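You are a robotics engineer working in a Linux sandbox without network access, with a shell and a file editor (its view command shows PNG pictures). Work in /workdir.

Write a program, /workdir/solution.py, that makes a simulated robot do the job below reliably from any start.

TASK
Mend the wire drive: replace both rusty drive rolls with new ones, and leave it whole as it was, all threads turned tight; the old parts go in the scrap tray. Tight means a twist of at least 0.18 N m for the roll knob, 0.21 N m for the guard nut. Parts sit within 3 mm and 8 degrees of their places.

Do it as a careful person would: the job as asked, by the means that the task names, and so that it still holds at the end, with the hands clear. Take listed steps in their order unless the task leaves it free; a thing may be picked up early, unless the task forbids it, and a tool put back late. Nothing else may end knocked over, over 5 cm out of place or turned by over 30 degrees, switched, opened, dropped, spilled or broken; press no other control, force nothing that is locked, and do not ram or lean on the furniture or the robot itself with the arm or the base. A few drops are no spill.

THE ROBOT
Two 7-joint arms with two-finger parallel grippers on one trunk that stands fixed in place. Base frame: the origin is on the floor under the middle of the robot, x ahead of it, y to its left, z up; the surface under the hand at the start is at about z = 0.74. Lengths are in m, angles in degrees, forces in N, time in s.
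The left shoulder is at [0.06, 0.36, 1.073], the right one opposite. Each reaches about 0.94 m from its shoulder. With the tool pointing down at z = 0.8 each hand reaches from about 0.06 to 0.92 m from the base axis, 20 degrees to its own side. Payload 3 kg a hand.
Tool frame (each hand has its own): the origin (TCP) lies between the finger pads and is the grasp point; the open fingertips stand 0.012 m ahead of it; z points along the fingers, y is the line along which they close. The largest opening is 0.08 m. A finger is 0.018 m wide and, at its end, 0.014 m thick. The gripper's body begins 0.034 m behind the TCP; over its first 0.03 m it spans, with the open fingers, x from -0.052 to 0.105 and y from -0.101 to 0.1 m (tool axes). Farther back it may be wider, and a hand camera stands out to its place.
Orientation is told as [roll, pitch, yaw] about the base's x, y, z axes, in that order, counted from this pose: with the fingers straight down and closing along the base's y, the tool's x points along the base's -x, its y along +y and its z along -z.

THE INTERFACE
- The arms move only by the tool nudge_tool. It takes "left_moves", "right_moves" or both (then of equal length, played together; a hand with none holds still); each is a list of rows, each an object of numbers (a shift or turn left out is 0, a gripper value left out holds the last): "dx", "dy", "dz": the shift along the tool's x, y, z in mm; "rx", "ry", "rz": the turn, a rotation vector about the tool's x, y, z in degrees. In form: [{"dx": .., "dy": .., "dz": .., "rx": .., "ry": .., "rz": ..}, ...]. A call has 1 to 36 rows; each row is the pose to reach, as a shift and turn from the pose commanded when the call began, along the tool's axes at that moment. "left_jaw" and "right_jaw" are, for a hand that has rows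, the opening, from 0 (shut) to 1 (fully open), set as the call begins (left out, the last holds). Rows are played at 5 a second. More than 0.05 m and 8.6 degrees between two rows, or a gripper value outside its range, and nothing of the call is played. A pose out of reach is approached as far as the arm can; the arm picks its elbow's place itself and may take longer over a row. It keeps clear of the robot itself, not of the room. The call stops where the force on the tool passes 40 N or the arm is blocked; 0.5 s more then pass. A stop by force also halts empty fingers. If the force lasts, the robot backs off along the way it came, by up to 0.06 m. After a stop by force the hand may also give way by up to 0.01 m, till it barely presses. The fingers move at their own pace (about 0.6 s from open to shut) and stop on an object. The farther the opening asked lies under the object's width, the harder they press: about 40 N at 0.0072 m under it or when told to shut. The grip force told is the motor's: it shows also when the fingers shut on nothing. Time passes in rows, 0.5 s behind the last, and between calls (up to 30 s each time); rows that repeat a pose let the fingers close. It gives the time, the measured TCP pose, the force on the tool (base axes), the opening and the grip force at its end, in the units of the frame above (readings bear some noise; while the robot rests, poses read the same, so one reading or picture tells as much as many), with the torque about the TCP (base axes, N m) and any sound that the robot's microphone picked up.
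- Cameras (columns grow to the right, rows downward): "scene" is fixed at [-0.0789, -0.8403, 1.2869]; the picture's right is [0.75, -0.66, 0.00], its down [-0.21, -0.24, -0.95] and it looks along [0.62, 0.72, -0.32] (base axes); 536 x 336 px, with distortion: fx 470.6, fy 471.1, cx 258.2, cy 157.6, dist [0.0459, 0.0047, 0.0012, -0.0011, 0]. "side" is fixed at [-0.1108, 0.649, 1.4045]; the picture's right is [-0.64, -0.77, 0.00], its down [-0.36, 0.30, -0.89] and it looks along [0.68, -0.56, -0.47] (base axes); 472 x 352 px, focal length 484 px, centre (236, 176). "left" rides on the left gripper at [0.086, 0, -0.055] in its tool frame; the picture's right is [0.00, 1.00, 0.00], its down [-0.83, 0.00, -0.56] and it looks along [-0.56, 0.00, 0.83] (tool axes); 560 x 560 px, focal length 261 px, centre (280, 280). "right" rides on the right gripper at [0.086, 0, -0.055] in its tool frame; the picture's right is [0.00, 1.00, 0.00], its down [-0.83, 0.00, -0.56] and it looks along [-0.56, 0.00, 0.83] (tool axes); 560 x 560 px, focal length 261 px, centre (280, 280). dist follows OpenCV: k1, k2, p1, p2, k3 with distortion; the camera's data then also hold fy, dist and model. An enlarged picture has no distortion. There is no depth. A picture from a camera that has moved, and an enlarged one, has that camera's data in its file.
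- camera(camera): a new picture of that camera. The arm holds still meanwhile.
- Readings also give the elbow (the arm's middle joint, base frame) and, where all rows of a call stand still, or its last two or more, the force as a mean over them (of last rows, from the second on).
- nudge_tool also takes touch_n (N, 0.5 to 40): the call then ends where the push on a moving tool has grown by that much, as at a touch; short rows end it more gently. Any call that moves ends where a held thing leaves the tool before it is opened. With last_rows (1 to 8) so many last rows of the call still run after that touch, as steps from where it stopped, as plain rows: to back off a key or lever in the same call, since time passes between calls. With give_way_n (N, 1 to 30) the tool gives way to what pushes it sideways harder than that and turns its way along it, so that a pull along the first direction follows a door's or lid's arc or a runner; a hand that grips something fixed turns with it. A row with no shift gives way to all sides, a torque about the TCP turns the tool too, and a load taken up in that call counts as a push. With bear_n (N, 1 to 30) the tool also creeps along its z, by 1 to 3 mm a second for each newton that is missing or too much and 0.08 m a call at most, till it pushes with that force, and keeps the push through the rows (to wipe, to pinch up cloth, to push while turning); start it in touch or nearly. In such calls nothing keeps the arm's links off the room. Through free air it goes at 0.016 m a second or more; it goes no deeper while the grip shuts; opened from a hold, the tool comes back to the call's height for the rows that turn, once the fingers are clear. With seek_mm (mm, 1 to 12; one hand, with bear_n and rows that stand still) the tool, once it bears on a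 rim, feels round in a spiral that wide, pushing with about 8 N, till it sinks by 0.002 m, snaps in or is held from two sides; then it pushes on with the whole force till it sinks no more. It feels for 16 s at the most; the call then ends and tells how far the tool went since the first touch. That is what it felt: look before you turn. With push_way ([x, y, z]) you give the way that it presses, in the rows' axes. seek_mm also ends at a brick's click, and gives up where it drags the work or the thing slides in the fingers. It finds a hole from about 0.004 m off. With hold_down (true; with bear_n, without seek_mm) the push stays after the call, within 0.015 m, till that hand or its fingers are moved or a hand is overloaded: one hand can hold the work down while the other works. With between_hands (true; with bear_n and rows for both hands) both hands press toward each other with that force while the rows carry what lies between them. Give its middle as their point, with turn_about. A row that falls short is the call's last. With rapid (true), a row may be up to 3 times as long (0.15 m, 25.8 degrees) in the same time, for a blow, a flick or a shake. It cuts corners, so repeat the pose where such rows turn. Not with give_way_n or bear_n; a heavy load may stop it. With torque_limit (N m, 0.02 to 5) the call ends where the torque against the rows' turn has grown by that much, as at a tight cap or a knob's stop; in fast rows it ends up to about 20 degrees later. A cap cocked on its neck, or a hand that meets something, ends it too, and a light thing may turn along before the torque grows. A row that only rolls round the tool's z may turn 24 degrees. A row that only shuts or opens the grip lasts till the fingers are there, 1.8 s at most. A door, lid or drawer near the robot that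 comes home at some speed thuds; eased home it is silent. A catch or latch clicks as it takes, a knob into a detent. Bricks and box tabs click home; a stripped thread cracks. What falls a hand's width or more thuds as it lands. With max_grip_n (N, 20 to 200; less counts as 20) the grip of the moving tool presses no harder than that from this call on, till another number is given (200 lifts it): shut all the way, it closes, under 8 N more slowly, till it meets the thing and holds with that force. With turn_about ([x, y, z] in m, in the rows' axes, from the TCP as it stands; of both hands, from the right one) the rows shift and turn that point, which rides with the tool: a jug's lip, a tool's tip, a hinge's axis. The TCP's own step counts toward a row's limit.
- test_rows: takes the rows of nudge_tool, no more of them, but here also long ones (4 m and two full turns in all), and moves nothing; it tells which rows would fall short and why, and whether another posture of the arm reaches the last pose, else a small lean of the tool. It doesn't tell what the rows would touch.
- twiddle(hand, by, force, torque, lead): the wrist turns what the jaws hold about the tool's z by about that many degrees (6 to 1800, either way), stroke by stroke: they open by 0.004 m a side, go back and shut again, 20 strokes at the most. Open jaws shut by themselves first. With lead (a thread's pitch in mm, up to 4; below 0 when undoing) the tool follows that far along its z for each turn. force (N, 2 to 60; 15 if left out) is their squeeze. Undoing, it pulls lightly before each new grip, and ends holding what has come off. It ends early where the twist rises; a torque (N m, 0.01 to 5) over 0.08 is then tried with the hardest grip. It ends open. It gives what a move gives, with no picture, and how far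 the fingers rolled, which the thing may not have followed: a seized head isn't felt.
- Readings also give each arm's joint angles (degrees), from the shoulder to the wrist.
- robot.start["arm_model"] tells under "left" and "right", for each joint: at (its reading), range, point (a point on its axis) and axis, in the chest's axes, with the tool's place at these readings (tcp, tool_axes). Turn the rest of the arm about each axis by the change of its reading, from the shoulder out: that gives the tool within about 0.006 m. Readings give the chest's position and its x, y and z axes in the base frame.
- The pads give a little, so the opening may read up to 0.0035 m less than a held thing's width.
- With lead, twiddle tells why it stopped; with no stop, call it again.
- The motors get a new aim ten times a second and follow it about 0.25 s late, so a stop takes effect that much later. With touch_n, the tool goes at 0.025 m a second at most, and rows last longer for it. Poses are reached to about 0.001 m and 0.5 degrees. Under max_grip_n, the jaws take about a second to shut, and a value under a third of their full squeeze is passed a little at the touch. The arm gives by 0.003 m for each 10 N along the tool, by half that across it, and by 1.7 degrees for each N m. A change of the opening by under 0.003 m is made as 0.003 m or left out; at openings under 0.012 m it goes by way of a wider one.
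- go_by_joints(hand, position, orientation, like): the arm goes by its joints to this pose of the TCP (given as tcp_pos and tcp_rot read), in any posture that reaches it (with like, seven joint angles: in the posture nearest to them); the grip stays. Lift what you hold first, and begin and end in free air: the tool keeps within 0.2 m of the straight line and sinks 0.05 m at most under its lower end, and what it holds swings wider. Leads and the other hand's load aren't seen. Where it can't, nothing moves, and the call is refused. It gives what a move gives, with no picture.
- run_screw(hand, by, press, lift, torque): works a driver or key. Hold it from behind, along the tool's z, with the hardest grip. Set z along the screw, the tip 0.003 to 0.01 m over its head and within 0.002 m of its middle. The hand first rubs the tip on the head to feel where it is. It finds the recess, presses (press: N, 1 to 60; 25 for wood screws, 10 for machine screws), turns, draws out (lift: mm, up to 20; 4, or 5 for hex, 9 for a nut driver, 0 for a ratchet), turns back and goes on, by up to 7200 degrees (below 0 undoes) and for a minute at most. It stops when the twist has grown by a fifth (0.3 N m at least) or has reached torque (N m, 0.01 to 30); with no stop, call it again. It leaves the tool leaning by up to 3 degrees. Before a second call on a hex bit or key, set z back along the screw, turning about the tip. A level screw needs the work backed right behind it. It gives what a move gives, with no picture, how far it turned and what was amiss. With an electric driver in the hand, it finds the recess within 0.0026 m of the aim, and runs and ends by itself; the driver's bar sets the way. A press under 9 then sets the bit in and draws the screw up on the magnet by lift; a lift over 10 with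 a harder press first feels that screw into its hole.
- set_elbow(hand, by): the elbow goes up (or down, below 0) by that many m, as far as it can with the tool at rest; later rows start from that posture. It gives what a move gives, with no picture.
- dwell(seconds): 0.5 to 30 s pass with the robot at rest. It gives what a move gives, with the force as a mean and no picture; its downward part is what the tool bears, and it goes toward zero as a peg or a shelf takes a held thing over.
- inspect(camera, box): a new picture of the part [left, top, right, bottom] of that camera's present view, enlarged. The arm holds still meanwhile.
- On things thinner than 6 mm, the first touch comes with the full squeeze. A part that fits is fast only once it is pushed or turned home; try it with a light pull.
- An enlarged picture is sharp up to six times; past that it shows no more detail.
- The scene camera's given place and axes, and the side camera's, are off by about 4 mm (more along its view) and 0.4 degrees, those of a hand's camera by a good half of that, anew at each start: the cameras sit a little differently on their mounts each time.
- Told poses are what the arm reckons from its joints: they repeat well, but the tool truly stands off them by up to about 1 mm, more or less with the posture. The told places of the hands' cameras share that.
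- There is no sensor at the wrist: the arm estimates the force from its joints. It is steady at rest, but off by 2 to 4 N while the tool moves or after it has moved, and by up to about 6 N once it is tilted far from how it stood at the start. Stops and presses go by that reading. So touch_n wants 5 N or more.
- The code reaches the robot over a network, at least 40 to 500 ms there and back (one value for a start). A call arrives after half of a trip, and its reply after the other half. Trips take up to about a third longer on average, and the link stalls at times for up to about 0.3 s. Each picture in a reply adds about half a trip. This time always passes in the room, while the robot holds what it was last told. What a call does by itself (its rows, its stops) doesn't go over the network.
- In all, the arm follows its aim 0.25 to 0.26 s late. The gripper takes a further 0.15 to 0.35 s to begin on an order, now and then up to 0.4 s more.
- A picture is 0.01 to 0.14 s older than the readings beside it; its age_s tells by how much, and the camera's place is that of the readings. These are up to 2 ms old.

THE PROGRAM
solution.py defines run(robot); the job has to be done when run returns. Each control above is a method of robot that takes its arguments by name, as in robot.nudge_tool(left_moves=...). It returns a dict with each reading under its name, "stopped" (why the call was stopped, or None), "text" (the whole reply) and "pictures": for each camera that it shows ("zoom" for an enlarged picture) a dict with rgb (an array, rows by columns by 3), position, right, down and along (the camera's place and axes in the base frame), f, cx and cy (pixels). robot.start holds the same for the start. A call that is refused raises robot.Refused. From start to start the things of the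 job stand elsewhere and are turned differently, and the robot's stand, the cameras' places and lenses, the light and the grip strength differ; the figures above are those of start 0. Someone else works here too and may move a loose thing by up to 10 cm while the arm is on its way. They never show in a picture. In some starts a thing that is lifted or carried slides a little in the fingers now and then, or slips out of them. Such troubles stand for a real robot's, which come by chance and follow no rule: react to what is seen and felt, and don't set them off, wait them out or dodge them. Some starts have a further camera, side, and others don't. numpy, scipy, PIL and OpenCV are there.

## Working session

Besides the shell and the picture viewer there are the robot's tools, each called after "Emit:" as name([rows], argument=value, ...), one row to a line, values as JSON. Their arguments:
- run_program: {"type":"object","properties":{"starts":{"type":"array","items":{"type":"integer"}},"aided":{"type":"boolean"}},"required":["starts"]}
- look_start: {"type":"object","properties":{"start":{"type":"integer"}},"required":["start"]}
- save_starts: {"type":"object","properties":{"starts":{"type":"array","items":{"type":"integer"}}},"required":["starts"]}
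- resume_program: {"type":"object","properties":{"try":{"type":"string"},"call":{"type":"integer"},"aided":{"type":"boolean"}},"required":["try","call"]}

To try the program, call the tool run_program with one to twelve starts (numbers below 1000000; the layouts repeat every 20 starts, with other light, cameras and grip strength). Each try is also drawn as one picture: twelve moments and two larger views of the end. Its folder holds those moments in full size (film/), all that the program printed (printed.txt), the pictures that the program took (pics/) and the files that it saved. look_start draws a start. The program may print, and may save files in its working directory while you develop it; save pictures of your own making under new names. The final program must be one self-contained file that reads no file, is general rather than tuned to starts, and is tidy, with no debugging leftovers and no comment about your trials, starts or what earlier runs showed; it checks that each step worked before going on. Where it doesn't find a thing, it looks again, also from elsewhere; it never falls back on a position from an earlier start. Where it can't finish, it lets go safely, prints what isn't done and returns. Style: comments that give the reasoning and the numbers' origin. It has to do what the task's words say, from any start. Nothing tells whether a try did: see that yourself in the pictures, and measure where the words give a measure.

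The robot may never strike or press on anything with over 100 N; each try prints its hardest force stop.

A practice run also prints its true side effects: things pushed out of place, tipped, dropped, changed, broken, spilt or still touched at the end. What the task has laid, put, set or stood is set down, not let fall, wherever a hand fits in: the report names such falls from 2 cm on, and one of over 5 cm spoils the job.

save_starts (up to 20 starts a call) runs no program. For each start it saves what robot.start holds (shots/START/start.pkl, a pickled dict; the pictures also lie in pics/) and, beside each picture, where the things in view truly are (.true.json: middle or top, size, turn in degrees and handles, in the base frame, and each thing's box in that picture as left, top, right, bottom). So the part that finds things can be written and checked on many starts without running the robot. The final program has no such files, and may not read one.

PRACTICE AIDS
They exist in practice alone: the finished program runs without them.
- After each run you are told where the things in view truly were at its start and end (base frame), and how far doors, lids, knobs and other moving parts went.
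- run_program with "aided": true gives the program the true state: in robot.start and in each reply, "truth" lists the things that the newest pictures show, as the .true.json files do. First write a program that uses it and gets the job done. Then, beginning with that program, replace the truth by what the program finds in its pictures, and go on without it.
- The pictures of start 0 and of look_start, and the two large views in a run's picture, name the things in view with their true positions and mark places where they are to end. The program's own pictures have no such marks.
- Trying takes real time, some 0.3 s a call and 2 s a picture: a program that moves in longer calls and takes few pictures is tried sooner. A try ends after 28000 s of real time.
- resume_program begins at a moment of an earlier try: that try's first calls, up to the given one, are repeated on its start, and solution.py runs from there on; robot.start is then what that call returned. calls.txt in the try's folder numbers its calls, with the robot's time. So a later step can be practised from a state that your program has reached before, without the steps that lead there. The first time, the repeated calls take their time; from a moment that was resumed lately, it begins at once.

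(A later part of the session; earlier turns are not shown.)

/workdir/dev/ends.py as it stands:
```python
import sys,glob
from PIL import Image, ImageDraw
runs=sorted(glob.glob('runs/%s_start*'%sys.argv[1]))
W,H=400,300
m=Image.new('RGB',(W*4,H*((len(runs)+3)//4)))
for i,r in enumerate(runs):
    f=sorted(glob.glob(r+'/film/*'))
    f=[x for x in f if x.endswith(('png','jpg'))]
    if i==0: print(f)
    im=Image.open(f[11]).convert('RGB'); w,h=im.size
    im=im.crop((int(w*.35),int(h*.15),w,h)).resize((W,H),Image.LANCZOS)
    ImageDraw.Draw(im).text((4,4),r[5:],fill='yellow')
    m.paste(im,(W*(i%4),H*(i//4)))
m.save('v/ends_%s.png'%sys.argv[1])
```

Emit:
run_program(starts=[1000,1021,1042,1063,1084,1105,1126,1147,1168,1189,1210,1231])

```text
start 1000: the program ran to its end; ended at 954 s after 501 calls; force stops 0; side effects: none; picture: runs/051_start1000/film.png
truly, at the start (base frame, m): new drive roll middle [0.665, 0.159, 0.747], turned -159.0 degrees; new drive roll middle [0.504, 0.092, 0.747], turned 149.0 degrees; roll guard middle [0.716, -0.005, 0.812], turned -90.0 degrees; guard nut middle [0.716, -0.005, 0.844], turned -90.0 degrees; rusty drive roll middle [0.716, 0.034, 0.803], turned -90.0 degrees; rusty drive roll middle [0.716, -0.044, 0.803], turned -90.0 degrees; scrap tray top [0.696, -0.23, 0.744], turned -90.0 degrees; star knob middle [0.646, -0.363, 0.753], turned -90.0 degrees; stop pin middle [0.638, -0.436, 0.775], turned -90.0 degrees; stop pin middle [0.7, -0.436, 0.775], turned -90.0 degrees; scrap tray middle [0.696, -0.23, 0.755], turned -90.0 degrees; stop pin middle [0.638, -0.494, 0.775], turned -90.0 degrees; star knob middle [0.736, -0.363, 0.753], turned -90.0 degrees; stop pin middle [0.7, -0.494,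 0.775], turned -90.0 degrees; stop pin middle [0.762, -0.436, 0.775], turned -90.0 degrees; stop pin middle [0.762, -0.494, 0.775], turned -90.0 degrees
truly, at the end (base frame, m): new drive roll middle [0.716, 0.034, 0.803], turned 180.0 degrees; new drive roll middle [0.716, -0.044, 0.803], turned 180.0 degrees; roll guard middle [0.716, -0.004, 0.812], turned -90.0 degrees; guard nut middle [0.716, -0.005, 0.844], turned -40.0 degrees; rusty drive roll middle [0.686, -0.253, 0.751], turned -86.0 degrees; rusty drive roll middle [0.686, -0.201, 0.751], turned -89.0 degrees; scrap tray top [0.696, -0.23, 0.744], turned -90.0 degrees; stop pin middle [0.638, -0.494, 0.775], turned -90.0 degrees; stop pin middle [0.638, -0.436, 0.775], turned -90.0 degrees
Done: find the parts
The guard nut came off the post after 6.2 turns.
Done: take off the guard nut
Done: take off the guard
The roll knob came off the left shaft after 6.3 turns.
Done: take off the left knob
Done: scrap the left rusty roll
The roll knob came off the right shaft after 6.3 turns.
Done: take off the right knob
Done: scrap the right rusty roll
Done: fit the right new roll
Done: fit the left new roll
The roll knob on the left shaft is tight: 0.44 N m.
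Done: screw on the left knob
The roll knob on the right shaft is tight: 0.39 N m.
Done: screw on the right knob
Done: put back the guard
The guard nut on the post is tight: 0.47 N m.
Done: screw on the guard nut
Done: check the scrap tray

start 1021: the program ran to its end; ended at 1126 s after 592 calls; force stops 0; side effects: none; picture: runs/051_start1021/film.png
truly, at the start (base frame, m): new drive roll middle [0.598, 0.189, 0.747], turned 21.0 degrees; new drive roll middle [0.773, 0.145, 0.747], turned -171.0 degrees; roll guard middle [0.666, -0.005, 0.812], turned -90.0 degrees; guard nut middle [0.666, -0.005, 0.844], turned -90.0 degrees; rusty drive roll middle [0.666, 0.034, 0.803], turned -90.0 degrees; rusty drive roll middle [0.666, -0.044, 0.803], turned -90.0 degrees; scrap tray top [0.646, -0.23, 0.744], turned -90.0 degrees; scrap tray middle [0.646, -0.23, 0.755], turned -90.0 degrees; star knob middle [0.596, -0.363, 0.753], turned -90.0 degrees; stop pin middle [0.588, -0.436, 0.775], turned -90.0 degrees; star knob middle [0.686, -0.363, 0.753], turned -90.0 degrees; stop pin middle [0.65, -0.436, 0.775], turned -90.0 degrees; stop pin middle [0.712, -0.436, 0.775], turned -90.0 degrees; stop pin middle [0.588, -0.494, 0.775], turned -90.0 degrees; stop pin middle [0.65, -0.494, 0.775], turned -90.0 degrees; stop pin middle [0.774, -0.436, 0.775], turned -90.0 degrees
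truly, at the end (base frame, m): new drive roll middle [0.666, 0.034, 0.803], turned -1.0 degrees; new drive roll middle [0.666, -0.044, 0.803], turned 90.0 degrees; roll guard middle [0.667, -0.004, 0.812], turned -90.0 degrees; guard nut middle [0.666, -0.005, 0.844], turned -40.0 degrees; rusty drive roll middle [0.635, -0.254, 0.751], turned -90.0 degrees; rusty drive roll middle [0.636, -0.203, 0.751], turned -90.0 degrees; scrap tray top [0.646, -0.23, 0.744], turned -90.0 degrees; stop pin middle [0.588, -0.494, 0.775], turned -90.0 degrees; stop pin middle [0.588, -0.436, 0.775], turned -90.0 degrees; stop pin middle [0.65, -0.494, 0.775], turned -90.0 degrees; stop pin middle [0.65, -0.436, 0.775], turned -90.0 degrees; star knob middle [0.596, -0.363, 0.753], turned -90.0 degrees
Done: find the parts
The guard nut came off the post after 6.2 turns.
Done: take off the guard nut
Done: take off the guard
The roll knob came off the left shaft after 6.3 turns.
Trying again, for the roll knob slipped out of the left hand.
Done: take off the left knob
Done: scrap the left rusty roll
The roll knob came off the right shaft after 6.3 turns.
Done: take off the right knob
Done: scrap the right rusty roll
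Done: fit the right new roll
Done: fit the left new roll
The roll knob on the left shaft is tight: 0.39 N m.
Done: screw on the left knob
The roll knob on the right shaft is tight: 0.33 N m.
Done: screw on the right knob
Done: put back the guard
The guard nut on the post is tight: 0.52 N m.
Done: screw on the guard nut
Done: check the scrap tray

start 1042: the program ran to its end; ended at 997 s after 511 calls; force stops 0; side effects: none; picture: runs/051_start1042/film.png
truly, at the start (base frame, m): new drive roll middle [0.517, -0.01, 0.747], turned 3.0 degrees; new drive roll middle [0.677, 0.234, 0.747], turned 9.0 degrees; roll guard middle [0.666, -0.005, 0.812], turned -90.0 degrees; guard nut middle [0.666, -0.005, 0.844], turned -90.0 degrees; rusty drive roll middle [0.666, 0.034, 0.803], turned -90.0 degrees; rusty drive roll middle [0.666, -0.044, 0.803], turned -90.0 degrees; scrap tray top [0.646, -0.23, 0.744], turned -90.0 degrees; stop pin middle [0.588, -0.436, 0.775], turned -90.0 degrees; star knob middle [0.596, -0.363, 0.753], turned -90.0 degrees; stop pin middle [0.65, -0.436, 0.775], turned -90.0 degrees; star knob middle [0.686, -0.363, 0.753], turned -90.0 degrees; scrap tray middle [0.646, -0.23, 0.755], turned -90.0 degrees; stop pin middle [0.712, -0.436, 0.775], turned -90.0 degrees; stop pin middle [0.588, -0.494, 0.775], turned -90.0 degrees; stop pin middle [0.65, -0.494, 0.775], turned -90.0 degrees; stop pin middle [0.774, -0.436, 0.775], turned -90.0 degrees
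truly, at the end (base frame, m): new drive roll middle [0.666, -0.043, 0.803], turned 89.0 degrees; new drive roll middle [0.666, 0.034, 0.803], turned -1.0 degrees; roll guard middle [0.667, -0.004, 0.812], turned -90.0 degrees; guard nut middle [0.666, -0.005, 0.844], turned 120.0 degrees; rusty drive roll middle [0.636, -0.254, 0.751], turned -85.0 degrees; rusty drive roll middle [0.635, -0.202, 0.751], turned -87.0 degrees; scrap tray top [0.646, -0.23, 0.744], turned -90.0 degrees; stop pin middle [0.588, -0.494, 0.775], turned -90.0 degrees; stop pin middle [0.588, -0.436, 0.775], turned -90.0 degrees; stop pin middle [0.65, -0.494, 0.775], turned -90.0 degrees; stop pin middle [0.65, -0.436, 0.775], turned -90.0 degrees; star knob middle [0.596, -0.363, 0.753], turned -90.0 degrees
Done: find the parts
The guard nut came off the post after 6.7 turns.
Done: take off the guard nut
Done: take off the guard
The roll knob came off the left shaft after 6.3 turns.
Done: take off the left knob
Done: scrap the left rusty roll
The roll knob came off the right shaft after 6.3 turns.
Done: take off the right knob
Done: scrap the right rusty roll
Done: fit the right new roll
The new roll does not look straight in the fingers; taking a fresh grip.
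Done: fit the left new roll
The roll knob on the left shaft is tight: 0.40 N m.
Done: screw on the left knob
The roll knob on the right shaft is tight: 0.43 N m.
Done: screw on the right knob
Done: put back the guard
The guard nut on the post is tight: 0.43 N m.
Done: screw on the guard nut
Done: check the scrap tray

start 1063: the program ran to its end; ended at 1064 s after 471 calls; force stops 0; side effects: none; picture: runs/051_start1063/film.png
truly, at the start (base frame, m): new drive roll middle [0.47, 0.163, 0.747], turned -19.0 degrees; new drive roll middle [0.556, -0.002, 0.747], turned -168.0 degrees; roll guard middle [0.666, -0.005, 0.812], turned -90.0 degrees; guard nut middle [0.666, -0.005, 0.844], turned -90.0 degrees; rusty drive roll middle [0.666, 0.034, 0.803], turned -90.0 degrees; rusty drive roll middle [0.666, -0.044, 0.803], turned -90.0 degrees; scrap tray top [0.646, -0.23, 0.744], turned -90.0 degrees; scrap tray middle [0.646, -0.23, 0.755], turned -90.0 degrees; star knob middle [0.596, -0.363, 0.753], turned -90.0 degrees; stop pin middle [0.588, -0.436, 0.775], turned -90.0 degrees; star knob middle [0.686, -0.363, 0.753], turned -90.0 degrees; stop pin middle [0.65, -0.436, 0.775], turned -90.0 degrees; stop pin middle [0.588, -0.494, 0.775], turned -90.0 degrees; stop pin middle [0.712, -0.436, 0.775], turned -90.0 degrees; stop pin middle [0.65, -0.494, 0.775], turned -90.0 degrees; stop pin middle [0.712, -0.494, 0.775], turned -90.0 degrees
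truly, at the end (base frame, m): new drive roll middle [0.666, 0.034, 0.803], turned 0.0 degrees; new drive roll middle [0.666, -0.043, 0.803], turned -90.0 degrees; roll guard middle [0.666, -0.004, 0.812], turned -90.0 degrees; guard nut middle [0.666, -0.005, 0.844], turned -39.0 degrees; rusty drive roll middle [0.635, -0.254, 0.751], turned -89.0 degrees; rusty drive roll middle [0.636, -0.203, 0.751], turned -90.0 degrees; scrap tray top [0.646, -0.23, 0.744], turned -90.0 degrees; stop pin middle [0.588, -0.494, 0.775], turned -90.0 degrees; stop pin middle [0.588, -0.436, 0.775], turned -90.0 degrees; stop pin middle [0.65, -0.494, 0.775], turned -90.0 degrees; stop pin middle [0.65, -0.436, 0.775], turned -90.0 degrees; star knob middle [0.596, -0.363, 0.753], turned -90.0 degrees
Done: find the parts
The guard nut came off the post after 6.2 turns.
Done: take off the guard nut
Done: take off the guard
The roll knob came off the left shaft after 6.0 turns.
Done: take off the left knob
Done: scrap the left rusty roll
The roll knob came off the right shaft after 6.3 turns.
Done: take off the right knob
Done: scrap the right rusty roll
Done: fit the right new roll
Done: fit the left new roll
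The roll knob on the left shaft is tight: 0.40 N m.
Done: screw on the left knob
The roll knob on the right shaft is tight: 0.39 N m.
Done: screw on the right knob
Done: put back the guard
The guard nut on the post is tight: 0.44 N m.
Done: screw on the guard nut
Done: check the scrap tray

start 1084: the program ran to its end; ended at 1246 s after 598 calls; force stops 0; side effects: none; picture: runs/051_start1084/film.png
truly, at the start (base frame, m): new drive roll middle [0.698, 0.306, 0.747], turned -70.0 degrees; new drive roll middle [0.603, 0.275, 0.747], turned -63.0 degrees; roll guard middle [0.716, 0.095, 0.812], turned -90.0 degrees; guard nut middle [0.716, 0.095, 0.844], turned -90.0 degrees; rusty drive roll middle [0.716, 0.134, 0.803], turned -90.0 degrees; rusty drive roll middle [0.716, 0.056, 0.803], turned -90.0 degrees; scrap tray top [0.696, -0.13, 0.744], turned -90.0 degrees; scrap tray middle [0.696, -0.13, 0.755], turned -90.0 degrees; star knob middle [0.646, -0.263, 0.753], turned -90.0 degrees; star knob middle [0.736, -0.263, 0.753], turned -90.0 degrees; stop pin middle [0.638, -0.336, 0.775], turned -90.0 degrees; stop pin middle [0.7, -0.336, 0.775], turned -90.0 degrees; stop pin middle [0.762, -0.336, 0.775], turned -90.0 degrees; stop pin middle [0.638, -0.394, 0.775], turned -90.0 degrees; stop pin middle [0.7, -0.394, 0.775], turned -90.0 degrees; stop pin middle [0.824, -0.336, 0.775], turned -90.0 degrees
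truly, at the end (base frame, m): new drive roll middle [0.716, 0.134, 0.803], turned -90.0 degrees; new drive roll middle [0.716, 0.056, 0.803], turned -89.0 degrees; roll guard middle [0.716, 0.096, 0.812], turned -91.0 degrees; guard nut middle [0.716, 0.095, 0.844], turned -66.0 degrees; rusty drive roll middle [0.682, -0.155, 0.751], turned -91.0 degrees; rusty drive roll middle [0.684, -0.103, 0.751], turned -91.0 degrees; scrap tray top [0.696, -0.13, 0.744], turned -90.0 degrees; stop pin middle [0.638, -0.394, 0.775], turned -90.0 degrees
Done: find the parts
The guard nut came off the post after 6.2 turns.
Done: take off the guard nut
Done: take off the guard
The roll knob came off the left shaft after 6.3 turns.
Done: take off the left knob
Done: scrap the left rusty roll
The roll knob came off the right shaft after 6.3 turns.
Done: take off the right knob
Done: scrap the right rusty roll
Done: fit the right new roll
Trying again, for the new roll slipped out of the left hand.
Done: fit the left new roll
The roll knob on the left shaft is tight: 0.38 N m.
Done: screw on the left knob
The roll knob on the right shaft is tight: 0.42 N m.
Done: screw on the right knob
Done: put back the guard
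The guard nut on the post is tight: 0.60 N m.
Done: screw on the guard nut
Done: check the scrap tray

start 1105: the program ran to its end; ended at 900 s after 472 calls; force stops 0; side effects: none; picture: runs/051_start1105/film.png
truly, at the start (base frame, m): new drive roll middle [0.614, 0.171, 0.747], turned -90.0 degrees; new drive roll middle [0.544, -0.016, 0.747], turned -119.0 degrees; roll guard middle [0.666, -0.055, 0.812], turned -90.0 degrees; guard nut middle [0.666, -0.055, 0.844], turned -90.0 degrees; rusty drive roll middle [0.666, -0.016, 0.803], turned -90.0 degrees; rusty drive roll middle [0.666, -0.094, 0.803], turned -90.0 degrees; scrap tray top [0.646, -0.28, 0.744], turned -90.0 degrees; stop pin middle [0.588, -0.486, 0.775], turned -90.0 degrees; star knob middle [0.596, -0.413, 0.753], turned -90.0 degrees; stop pin middle [0.65, -0.486, 0.775], turned -90.0 degrees; wire drive leaflet middle [0.922, -0.015, 0.873], turned -88.0 degrees; star knob middle [0.686, -0.413, 0.753], turned -90.0 degrees; stop pin middle [0.588, -0.544, 0.775], turned -90.0 degrees; scrap tray middle [0.646, -0.28, 0.755], turned -90.0 degrees; stop pin middle [0.712, -0.486, 0.775], turned -90.0 degrees; stop pin middle [0.65, -0.544, 0.775], turned -90.0 degrees
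truly, at the end (base frame, m): new drive roll middle [0.666, -0.016, 0.803], turned 0.0 degrees; new drive roll middle [0.666, -0.094, 0.803], turned 0.0 degrees; roll guard middle [0.666, -0.054, 0.812], turned -90.0 degrees; guard nut middle [0.666, -0.055, 0.844], turned -44.0 degrees; rusty drive roll middle [0.636, -0.305, 0.751], turned -89.0 degrees; rusty drive roll middle [0.636, -0.252, 0.751], turned -90.0 degrees; scrap tray top [0.646, -0.28, 0.744], turned -90.0 degrees; stop pin middle [0.588, -0.544, 0.775], turned -90.0 degrees; stop pin middle [0.588, -0.486, 0.775], turned -90.0 degrees; stop pin middle [0.65, -0.544, 0.775], turned -90.0 degrees; stop pin middle [0.65, -0.486, 0.775], turned -90.0 degrees; star knob middle [0.596, -0.413, 0.753], turned -90.0 degrees
Done: find the parts
The guard nut came off the post after 6.2 turns.
Done: take off the guard nut
Done: take off the guard
The roll knob came off the left shaft after 6.3 turns.
Done: take off the left knob
Done: scrap the left rusty roll
The roll knob came off the right shaft after 6.3 turns.
Done: take off the right knob
Done: scrap the right rusty roll
Done: fit the right new roll
Done: fit the left new roll
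The roll knob on the left shaft is tight: 0.39 N m.
Done: screw on the left knob
The roll knob on the right shaft is tight: 0.42 N m.
Done: screw on the right knob
Done: put back the guard
The guard nut on the post is tight: 0.44 N m.
Done: screw on the guard nut
Done: check the scrap tray

start 1126: the program ran to its end; ended at 1108 s after 478 calls; force stops 0; side effects: none; picture: runs/051_start1126/film.png
truly, at the start (base frame, m): new drive roll middle [0.689, 0.3, 0.747], turned 90.0 degrees; new drive roll middle [0.598, 0.26, 0.747], turned -103.0 degrees; roll guard middle [0.666, 0.095, 0.812], turned -90.0 degrees; guard nut middle [0.666, 0.095, 0.844], turned -90.0 degrees; rusty drive roll middle [0.666, 0.134, 0.803], turned -90.0 degrees; rusty drive roll middle [0.666, 0.056, 0.803], turned -90.0 degrees; scrap tray top [0.646, -0.13, 0.744], turned -90.0 degrees; scrap tray middle [0.646, -0.13, 0.755], turned -90.0 degrees; star knob middle [0.686, -0.263, 0.753], turned -90.0 degrees; star knob middle [0.596, -0.263, 0.753], turned -90.0 degrees; stop pin middle [0.712, -0.336, 0.775], turned -90.0 degrees; stop pin middle [0.65, -0.336, 0.775], turned -90.0 degrees; stop pin middle [0.774, -0.336, 0.775], turned -90.0 degrees; stop pin middle [0.588, -0.336, 0.775], turned -90.0 degrees; wire drive leaflet middle [0.92, 0.015, 0.873], turned -93.0 degrees; stop pin middle [0.712, -0.394, 0.775], turned -90.0 degrees
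truly, at the end (base frame, m): new drive roll middle [0.666, 0.134, 0.803], turned 91.0 degrees; new drive roll middle [0.666, 0.056, 0.803], turned -179.0 degrees; roll guard middle [0.666, 0.094, 0.812], turned -90.0 degrees; guard nut middle [0.666, 0.095, 0.844], turned -42.0 degrees; rusty drive roll middle [0.635, -0.153, 0.751], turned -91.0 degrees; rusty drive roll middle [0.635, -0.101, 0.751], turned -91.0 degrees; scrap tray top [0.646, -0.13, 0.744], turned -90.0 degrees; stop pin middle [0.588, -0.394, 0.775], turned -90.0 degrees; stop pin middle [0.588, -0.336, 0.775], turned -90.0 degrees
Done: find the parts
The guard nut came off the post after 6.2 turns.
Done: take off the guard nut
Done: take off the guard
The roll knob came off the left shaft after 6.3 turns.
Done: take off the left knob
Done: scrap the left rusty roll
The roll knob came off the right shaft after 6.3 turns.
Done: take off the right knob
Done: scrap the right rusty roll
Done: fit the right new roll
Done: fit the left new roll
The roll knob on the left shaft is tight: 0.42 N m.
Done: screw on the left knob
The roll knob on the right shaft is tight: 0.38 N m.
Done: screw on the right knob
Done: put back the guard
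The guard nut on the post is tight: 0.43 N m.
Done: screw on the guard nut
Done: check the scrap tray

start 1147: the program ran to its end; ended at 1170 s after 645 calls; force stops 0; side effects: none; picture: runs/051_start1147/film.png
truly, at the start (base frame, m): new drive roll middle [0.777, 0.15, 0.747], turned 8.0 degrees; new drive roll middle [0.692, 0.121, 0.747], turned -151.0 degrees; roll guard middle [0.766, -0.055, 0.812], turned -90.0 degrees; guard nut middle [0.766, -0.055, 0.844], turned -90.0 degrees; rusty drive roll middle [0.766, -0.016, 0.803], turned -90.0 degrees; rusty drive roll middle [0.766, -0.094, 0.803], turned -90.0 degrees; scrap tray top [0.746, -0.28, 0.744], turned -90.0 degrees; star knob middle [0.696, -0.413, 0.753], turned -90.0 degrees; stop pin middle [0.688, -0.486, 0.775], turned -90.0 degrees; scrap tray middle [0.746, -0.28, 0.755], turned -90.0 degrees; stop pin middle [0.688, -0.544, 0.775], turned -90.0 degrees; stop pin middle [0.75, -0.486, 0.775], turned -90.0 degrees; star knob middle [0.786, -0.413, 0.753], turned -90.0 degrees; stop pin middle [0.75, -0.544, 0.775], turned -90.0 degrees; stop pin middle [0.812, -0.486, 0.775], turned -90.0 degrees; stop pin middle [0.812, -0.544, 0.775], turned -90.0 degrees
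truly, at the end (base frame, m): new drive roll middle [0.766, -0.015, 0.803], turned -1.0 degrees; new drive roll middle [0.766, -0.094, 0.803], turned -91.0 degrees; roll guard middle [0.766, -0.056, 0.812], turned -90.0 degrees; guard nut middle [0.766, -0.055, 0.844], turned -39.0 degrees; rusty drive roll middle [0.735, -0.305, 0.751], turned -90.0 degrees; rusty drive roll middle [0.735, -0.253, 0.751], turned -89.0 degrees; scrap tray top [0.746, -0.28, 0.744], turned -90.0 degrees; stop pin middle [0.688, -0.544, 0.775], turned -90.0 degrees; stop pin middle [0.688, -0.486, 0.775], turned -90.0 degrees
Done: find the parts
The guard nut came off the post after 6.2 turns.
Done: take off the guard nut
Done: take off the guard
The roll knob came off the left shaft after 6.3 turns.
Done: take off the left knob
Done: scrap the left rusty roll
The roll knob came off the right shaft after 6.3 turns.
Done: take off the right knob
Done: scrap the right rusty roll
Trying again, for the new roll slipped out of the right hand.
Moving the guard out of the way.
Done: fit the right new roll
Done: fit the left new roll
The roll knob on the left shaft is tight: 0.30 N m.
Done: screw on the left knob
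The roll knob on the right shaft is tight: 0.39 N m.
Done: screw on the right knob
Done: put back the guard
The guard nut on the post is tight: 0.42 N m.
Done: screw on the guard nut
Done: check the scrap tray

start 1168: the program ran to its end; ended at 958 s after 500 calls; force stops 0; side effects: none; picture: runs/051_start1168/film.png
truly, at the start (base frame, m): new drive roll middle [0.647, 0.188, 0.747], turned 161.0 degrees; new drive roll middle [0.557, 0.049, 0.747], turned 100.0 degrees; roll guard middle [0.666, -0.005, 0.812], turned -90.0 degrees; guard nut middle [0.666, -0.005, 0.844], turned -90.0 degrees; rusty drive roll middle [0.666, 0.034, 0.803], turned -90.0 degrees; rusty drive roll middle [0.666, -0.044, 0.803], turned -90.0 degrees; scrap tray top [0.646, -0.23, 0.744], turned -90.0 degrees; scrap tray middle [0.646, -0.23, 0.755], turned -90.0 degrees; star knob middle [0.596, -0.363, 0.753], turned -90.0 degrees; stop pin middle [0.588, -0.436, 0.775], turned -90.0 degrees; star knob middle [0.686, -0.363, 0.753], turned -90.0 degrees; stop pin middle [0.65, -0.436, 0.775], turned -90.0 degrees; stop pin middle [0.712, -0.436, 0.775], turned -90.0 degrees; stop pin middle [0.588, -0.494, 0.775], turned -90.0 degrees; stop pin middle [0.65, -0.494, 0.775], turned -90.0 degrees; stop pin middle [0.774, -0.436, 0.775], turned -90.0 degrees
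truly, at the end (base frame, m): new drive roll middle [0.666, 0.034, 0.803], turned -180.0 degrees; new drive roll middle [0.666, -0.044, 0.803], turned 180.0 degrees; roll guard middle [0.666, -0.005, 0.812], turned -90.0 degrees; guard nut middle [0.666, -0.005, 0.844], turned -53.0 degrees; rusty drive roll middle [0.636, -0.254, 0.751], turned -89.0 degrees; rusty drive roll middle [0.636, -0.203, 0.751], turned -89.0 degrees; scrap tray top [0.646, -0.23, 0.744], turned -90.0 degrees; stop pin middle [0.588, -0.494, 0.775], turned -90.0 degrees; stop pin middle [0.588, -0.436, 0.775], turned -90.0 degrees; stop pin middle [0.65, -0.494, 0.775], turned -90.0 degrees; stop pin middle [0.65, -0.436, 0.775], turned -90.0 degrees; star knob middle [0.596, -0.363, 0.753], turned -90.0 degrees
Done: find the parts
The guard nut came off the post after 6.2 turns.
Done: take off the guard nut
Done: take off the guard
The roll knob came off the left shaft after 6.3 turns.
Done: take off the left knob
Done: scrap the left rusty roll
The roll knob came off the right shaft after 6.3 turns.
Done: take off the right knob
Done: scrap the right rusty roll
Done: fit the right new roll
Done: fit the left new roll
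The roll knob on the left shaft is tight: 0.39 N m.
Done: screw on the left knob
The roll knob on the right shaft is tight: 0.43 N m.
Done: screw on the right knob
Done: put back the guard
The guard nut on the post is tight: 0.51 N m.
Done: screw on the guard nut
Done: check the scrap tray

start 1189: the program ran to its end; ended at 1111 s after 529 calls; force stops 0; side effects: none; picture: runs/051_start1189/film.png
truly, at the start (base frame, m): new drive roll middle [0.618, 0.184, 0.747], turned 31.0 degrees; new drive roll middle [0.814, 0.207, 0.747], turned 42.0 degrees; roll guard middle [0.766, -0.005, 0.812], turned -90.0 degrees; guard nut middle [0.766, -0.005, 0.844], turned -90.0 degrees; rusty drive roll middle [0.766, 0.034, 0.803], turned -90.0 degrees; rusty drive roll middle [0.766, -0.044, 0.803], turned -90.0 degrees; scrap tray top [0.746, -0.23, 0.744], turned -90.0 degrees; star knob middle [0.696, -0.363, 0.753], turned -90.0 degrees; stop pin middle [0.688, -0.436, 0.775], turned -90.0 degrees; stop pin middle [0.75, -0.436, 0.775], turned -90.0 degrees; scrap tray middle [0.746, -0.23, 0.755], turned -90.0 degrees; stop pin middle [0.688, -0.494, 0.775], turned -90.0 degrees; star knob middle [0.786, -0.363, 0.753], turned -90.0 degrees; stop pin middle [0.75, -0.494, 0.775], turned -90.0 degrees; stop pin middle [0.812, -0.436, 0.775], turned -90.0 degrees; stop pin middle [0.812, -0.494, 0.775], turned -90.0 degrees
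truly, at the end (base frame, m): new drive roll middle [0.766, -0.044, 0.803], turned 0.0 degrees; new drive roll middle [0.766, 0.034, 0.803], turned 0.0 degrees; roll guard middle [0.766, -0.005, 0.812], turned -90.0 degrees; guard nut middle [0.766, -0.005, 0.844], turned -37.0 degrees; rusty drive roll middle [0.736, -0.256, 0.751], turned -90.0 degrees; rusty drive roll middle [0.736, -0.203, 0.751], turned -90.0 degrees; scrap tray top [0.746, -0.23, 0.744], turned -90.0 degrees; stop pin middle [0.688, -0.494, 0.775], turned -90.0 degrees
Done: find the parts
The guard nut came off the post after 6.2 turns.
Done: take off the guard nut
Done: take off the guard
The roll knob came off the left shaft after 6.3 turns.
Done: take off the left knob
Done: scrap the left rusty roll
The roll knob came off the right shaft after 6.0 turns.
Done: take off the right knob
Done: scrap the right rusty roll
Done: fit the right new roll
Done: fit the left new roll
The roll knob on the left shaft is tight: 0.39 N m.
Done: screw on the left knob
The roll knob on the right shaft is tight: 0.39 N m.
Done: screw on the right knob
Done: put back the guard
The guard nut on the post is tight: 0.45 N m.
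Done: screw on the guard nut
Done: check the scrap tray

start 1210: the program ran to its end; ended at 971 s after 535 calls; force stops 0; side effects: none; picture: runs/051_start1210/film.png
truly, at the start (base frame, m): new drive roll middle [0.67, 0.137, 0.747], turned 31.0 degrees; new drive roll middle [0.51, -0.061, 0.747], turned 21.0 degrees; roll guard middle [0.716, -0.055, 0.812], turned -90.0 degrees; guard nut middle [0.716, -0.055, 0.844], turned -90.0 degrees; rusty drive roll middle [0.716, -0.016, 0.803], turned -90.0 degrees; rusty drive roll middle [0.716, -0.094, 0.803], turned -90.0 degrees; scrap tray top [0.696, -0.28, 0.744], turned -90.0 degrees; star knob middle [0.646, -0.413, 0.753], turned -90.0 degrees; stop pin middle [0.638, -0.486, 0.775], turned -90.0 degrees; stop pin middle [0.7, -0.486, 0.775], turned -90.0 degrees; scrap tray middle [0.696, -0.28, 0.755], turned -90.0 degrees; star knob middle [0.736, -0.413, 0.753], turned -90.0 degrees; stop pin middle [0.638, -0.544, 0.775], turned -90.0 degrees; stop pin middle [0.762, -0.486, 0.775], turned -90.0 degrees; stop pin middle [0.7, -0.544, 0.775], turned -90.0 degrees; stop pin middle [0.762, -0.544, 0.775], turned -90.0 degrees
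truly, at the end (base frame, m): new drive roll middle [0.716, -0.016, 0.803], turned 180.0 degrees; new drive roll middle [0.716, -0.094, 0.803], turned 0.0 degrees; roll guard middle [0.717, -0.056, 0.812], turned -90.0 degrees; guard nut middle [0.716, -0.055, 0.844], turned -52.0 degrees; rusty drive roll middle [0.687, -0.303, 0.751], turned -90.0 degrees; rusty drive roll middle [0.687, -0.252, 0.751], turned -90.0 degrees; scrap tray top [0.696, -0.28, 0.744], turned -90.0 degrees; stop pin middle [0.638, -0.544, 0.775], turned -90.0 degrees; stop pin middle [0.638, -0.486, 0.775], turned -90.0 degrees; stop pin middle [0.7, -0.544, 0.775], turned -90.0 degrees
Done: find the parts
The guard nut came off the post after 6.2 turns.
Done: take off the guard nut
Done: take off the guard
The roll knob came off the left shaft after 6.3 turns.
Done: take off the left knob
Done: scrap the left rusty roll
The roll knob came off the right shaft after 6.3 turns.
Done: take off the right knob
Done: scrap the right rusty roll
Done: fit the right new roll
Done: fit the left new roll
The roll knob on the left shaft is tight: 0.39 N m.
Done: screw on the left knob
The roll knob on the right shaft is tight: 0.40 N m.
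Done: screw on the right knob
Done: put back the guard
The guard nut on the post is tight: 0.37 N m.
Done: screw on the guard nut
Done: check the scrap tray

start 1231: the program ran to its end; ended at 1053 s after 517 calls; force stops 0; side effects: none; picture: runs/051_start1231/film.png
truly, at the start (base frame, m): new drive roll middle [0.578, -0.023, 0.747], turned -92.0 degrees; new drive roll middle [0.688, 0.297, 0.747], turned -54.0 degrees; roll guard middle [0.666, 0.095, 0.812], turned -90.0 degrees; guard nut middle [0.666, 0.095, 0.844], turned -90.0 degrees; rusty drive roll middle [0.666, 0.134, 0.803], turned -90.0 degrees; rusty drive roll middle [0.666, 0.056, 0.803], turned -90.0 degrees; scrap tray top [0.646, -0.13, 0.744], turned -90.0 degrees; star knob middle [0.596, -0.263, 0.753], turned -90.0 degrees; stop pin middle [0.588, -0.336, 0.775], turned -90.0 degrees; stop pin middle [0.65, -0.336, 0.775], turned -90.0 degrees; scrap tray middle [0.646, -0.13, 0.755], turned -90.0 degrees; stop pin middle [0.588, -0.394, 0.775], turned -90.0 degrees; star knob middle [0.686, -0.263, 0.753], turned -90.0 degrees; stop pin middle [0.712, -0.336, 0.775], turned -90.0 degrees; stop pin middle [0.65, -0.394, 0.775], turned -90.0 degrees
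truly, at the end (base frame, m): new drive roll middle [0.666, 0.056, 0.803], turned 90.0 degrees; new drive roll middle [0.666, 0.134, 0.803], turned -90.0 degrees; roll guard middle [0.666, 0.095, 0.812], turned -90.0 degrees; guard nut middle [0.666, 0.095, 0.844], turned -43.0 degrees; rusty drive roll middle [0.637, -0.156, 0.751], turned -90.0 degrees; rusty drive roll middle [0.636, -0.105, 0.751], turned -90.0 degrees; scrap tray top [0.646, -0.13, 0.744], turned -90.0 degrees; stop pin middle [0.588, -0.394, 0.775], turned -90.0 degrees; stop pin middle [0.588, -0.336, 0.775], turned -90.0 degrees
Done: find the parts
The guard nut came off the post after 6.2 turns.
Done: take off the guard nut
Done: take off the guard
The roll knob came off the left shaft after 6.3 turns.
Done: take off the left knob
Done: scrap the left rusty roll
The roll knob came off the right shaft after 6.3 turns.
Done: take off the right knob
Done: scrap the right rusty roll
Done: fit the right new roll
Done: fit the left new roll
The roll knob on the left shaft is tight: 0.41 N m.
Done: screw on the left knob
The roll knob on the right shaft is tight: 0.38 N m.
Done: screw on the right knob
Done: put back the guard
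The guard nut on the post is tight: 0.44 N m.
Done: screw on the guard nut
Done: check the scrap tray
```

```bash
cd /workdir && python dev/ends.py 051 && md5sum solution.py main.py
```

```text
['runs/051_start1000/film/00_0s.png', 'runs/051_start1000/film/01_37s.png', 'runs/051_start1000/film/02_70s.png', 'runs/051_start1000/film/03_116s.png', 'runs/051_start1000/film/04_167s.png', 'runs/051_start1000/film/05_235s.png', 'runs/051_start1000/film/06_326s.png', 'runs/051_start1000/film/07_448s.png', 'runs/051_start1000/film/08_587s.png', 'runs/051_start1000/film/09_726s.png', 'runs/051_start1000/film/10_850s.png', 'runs/051_start1000/film/11_954s.png']
5688c82ab6f4f3b856e694da4c47a24d  solution.py
5688c82ab6f4f3b856e694da4c47a24d  main.py
```

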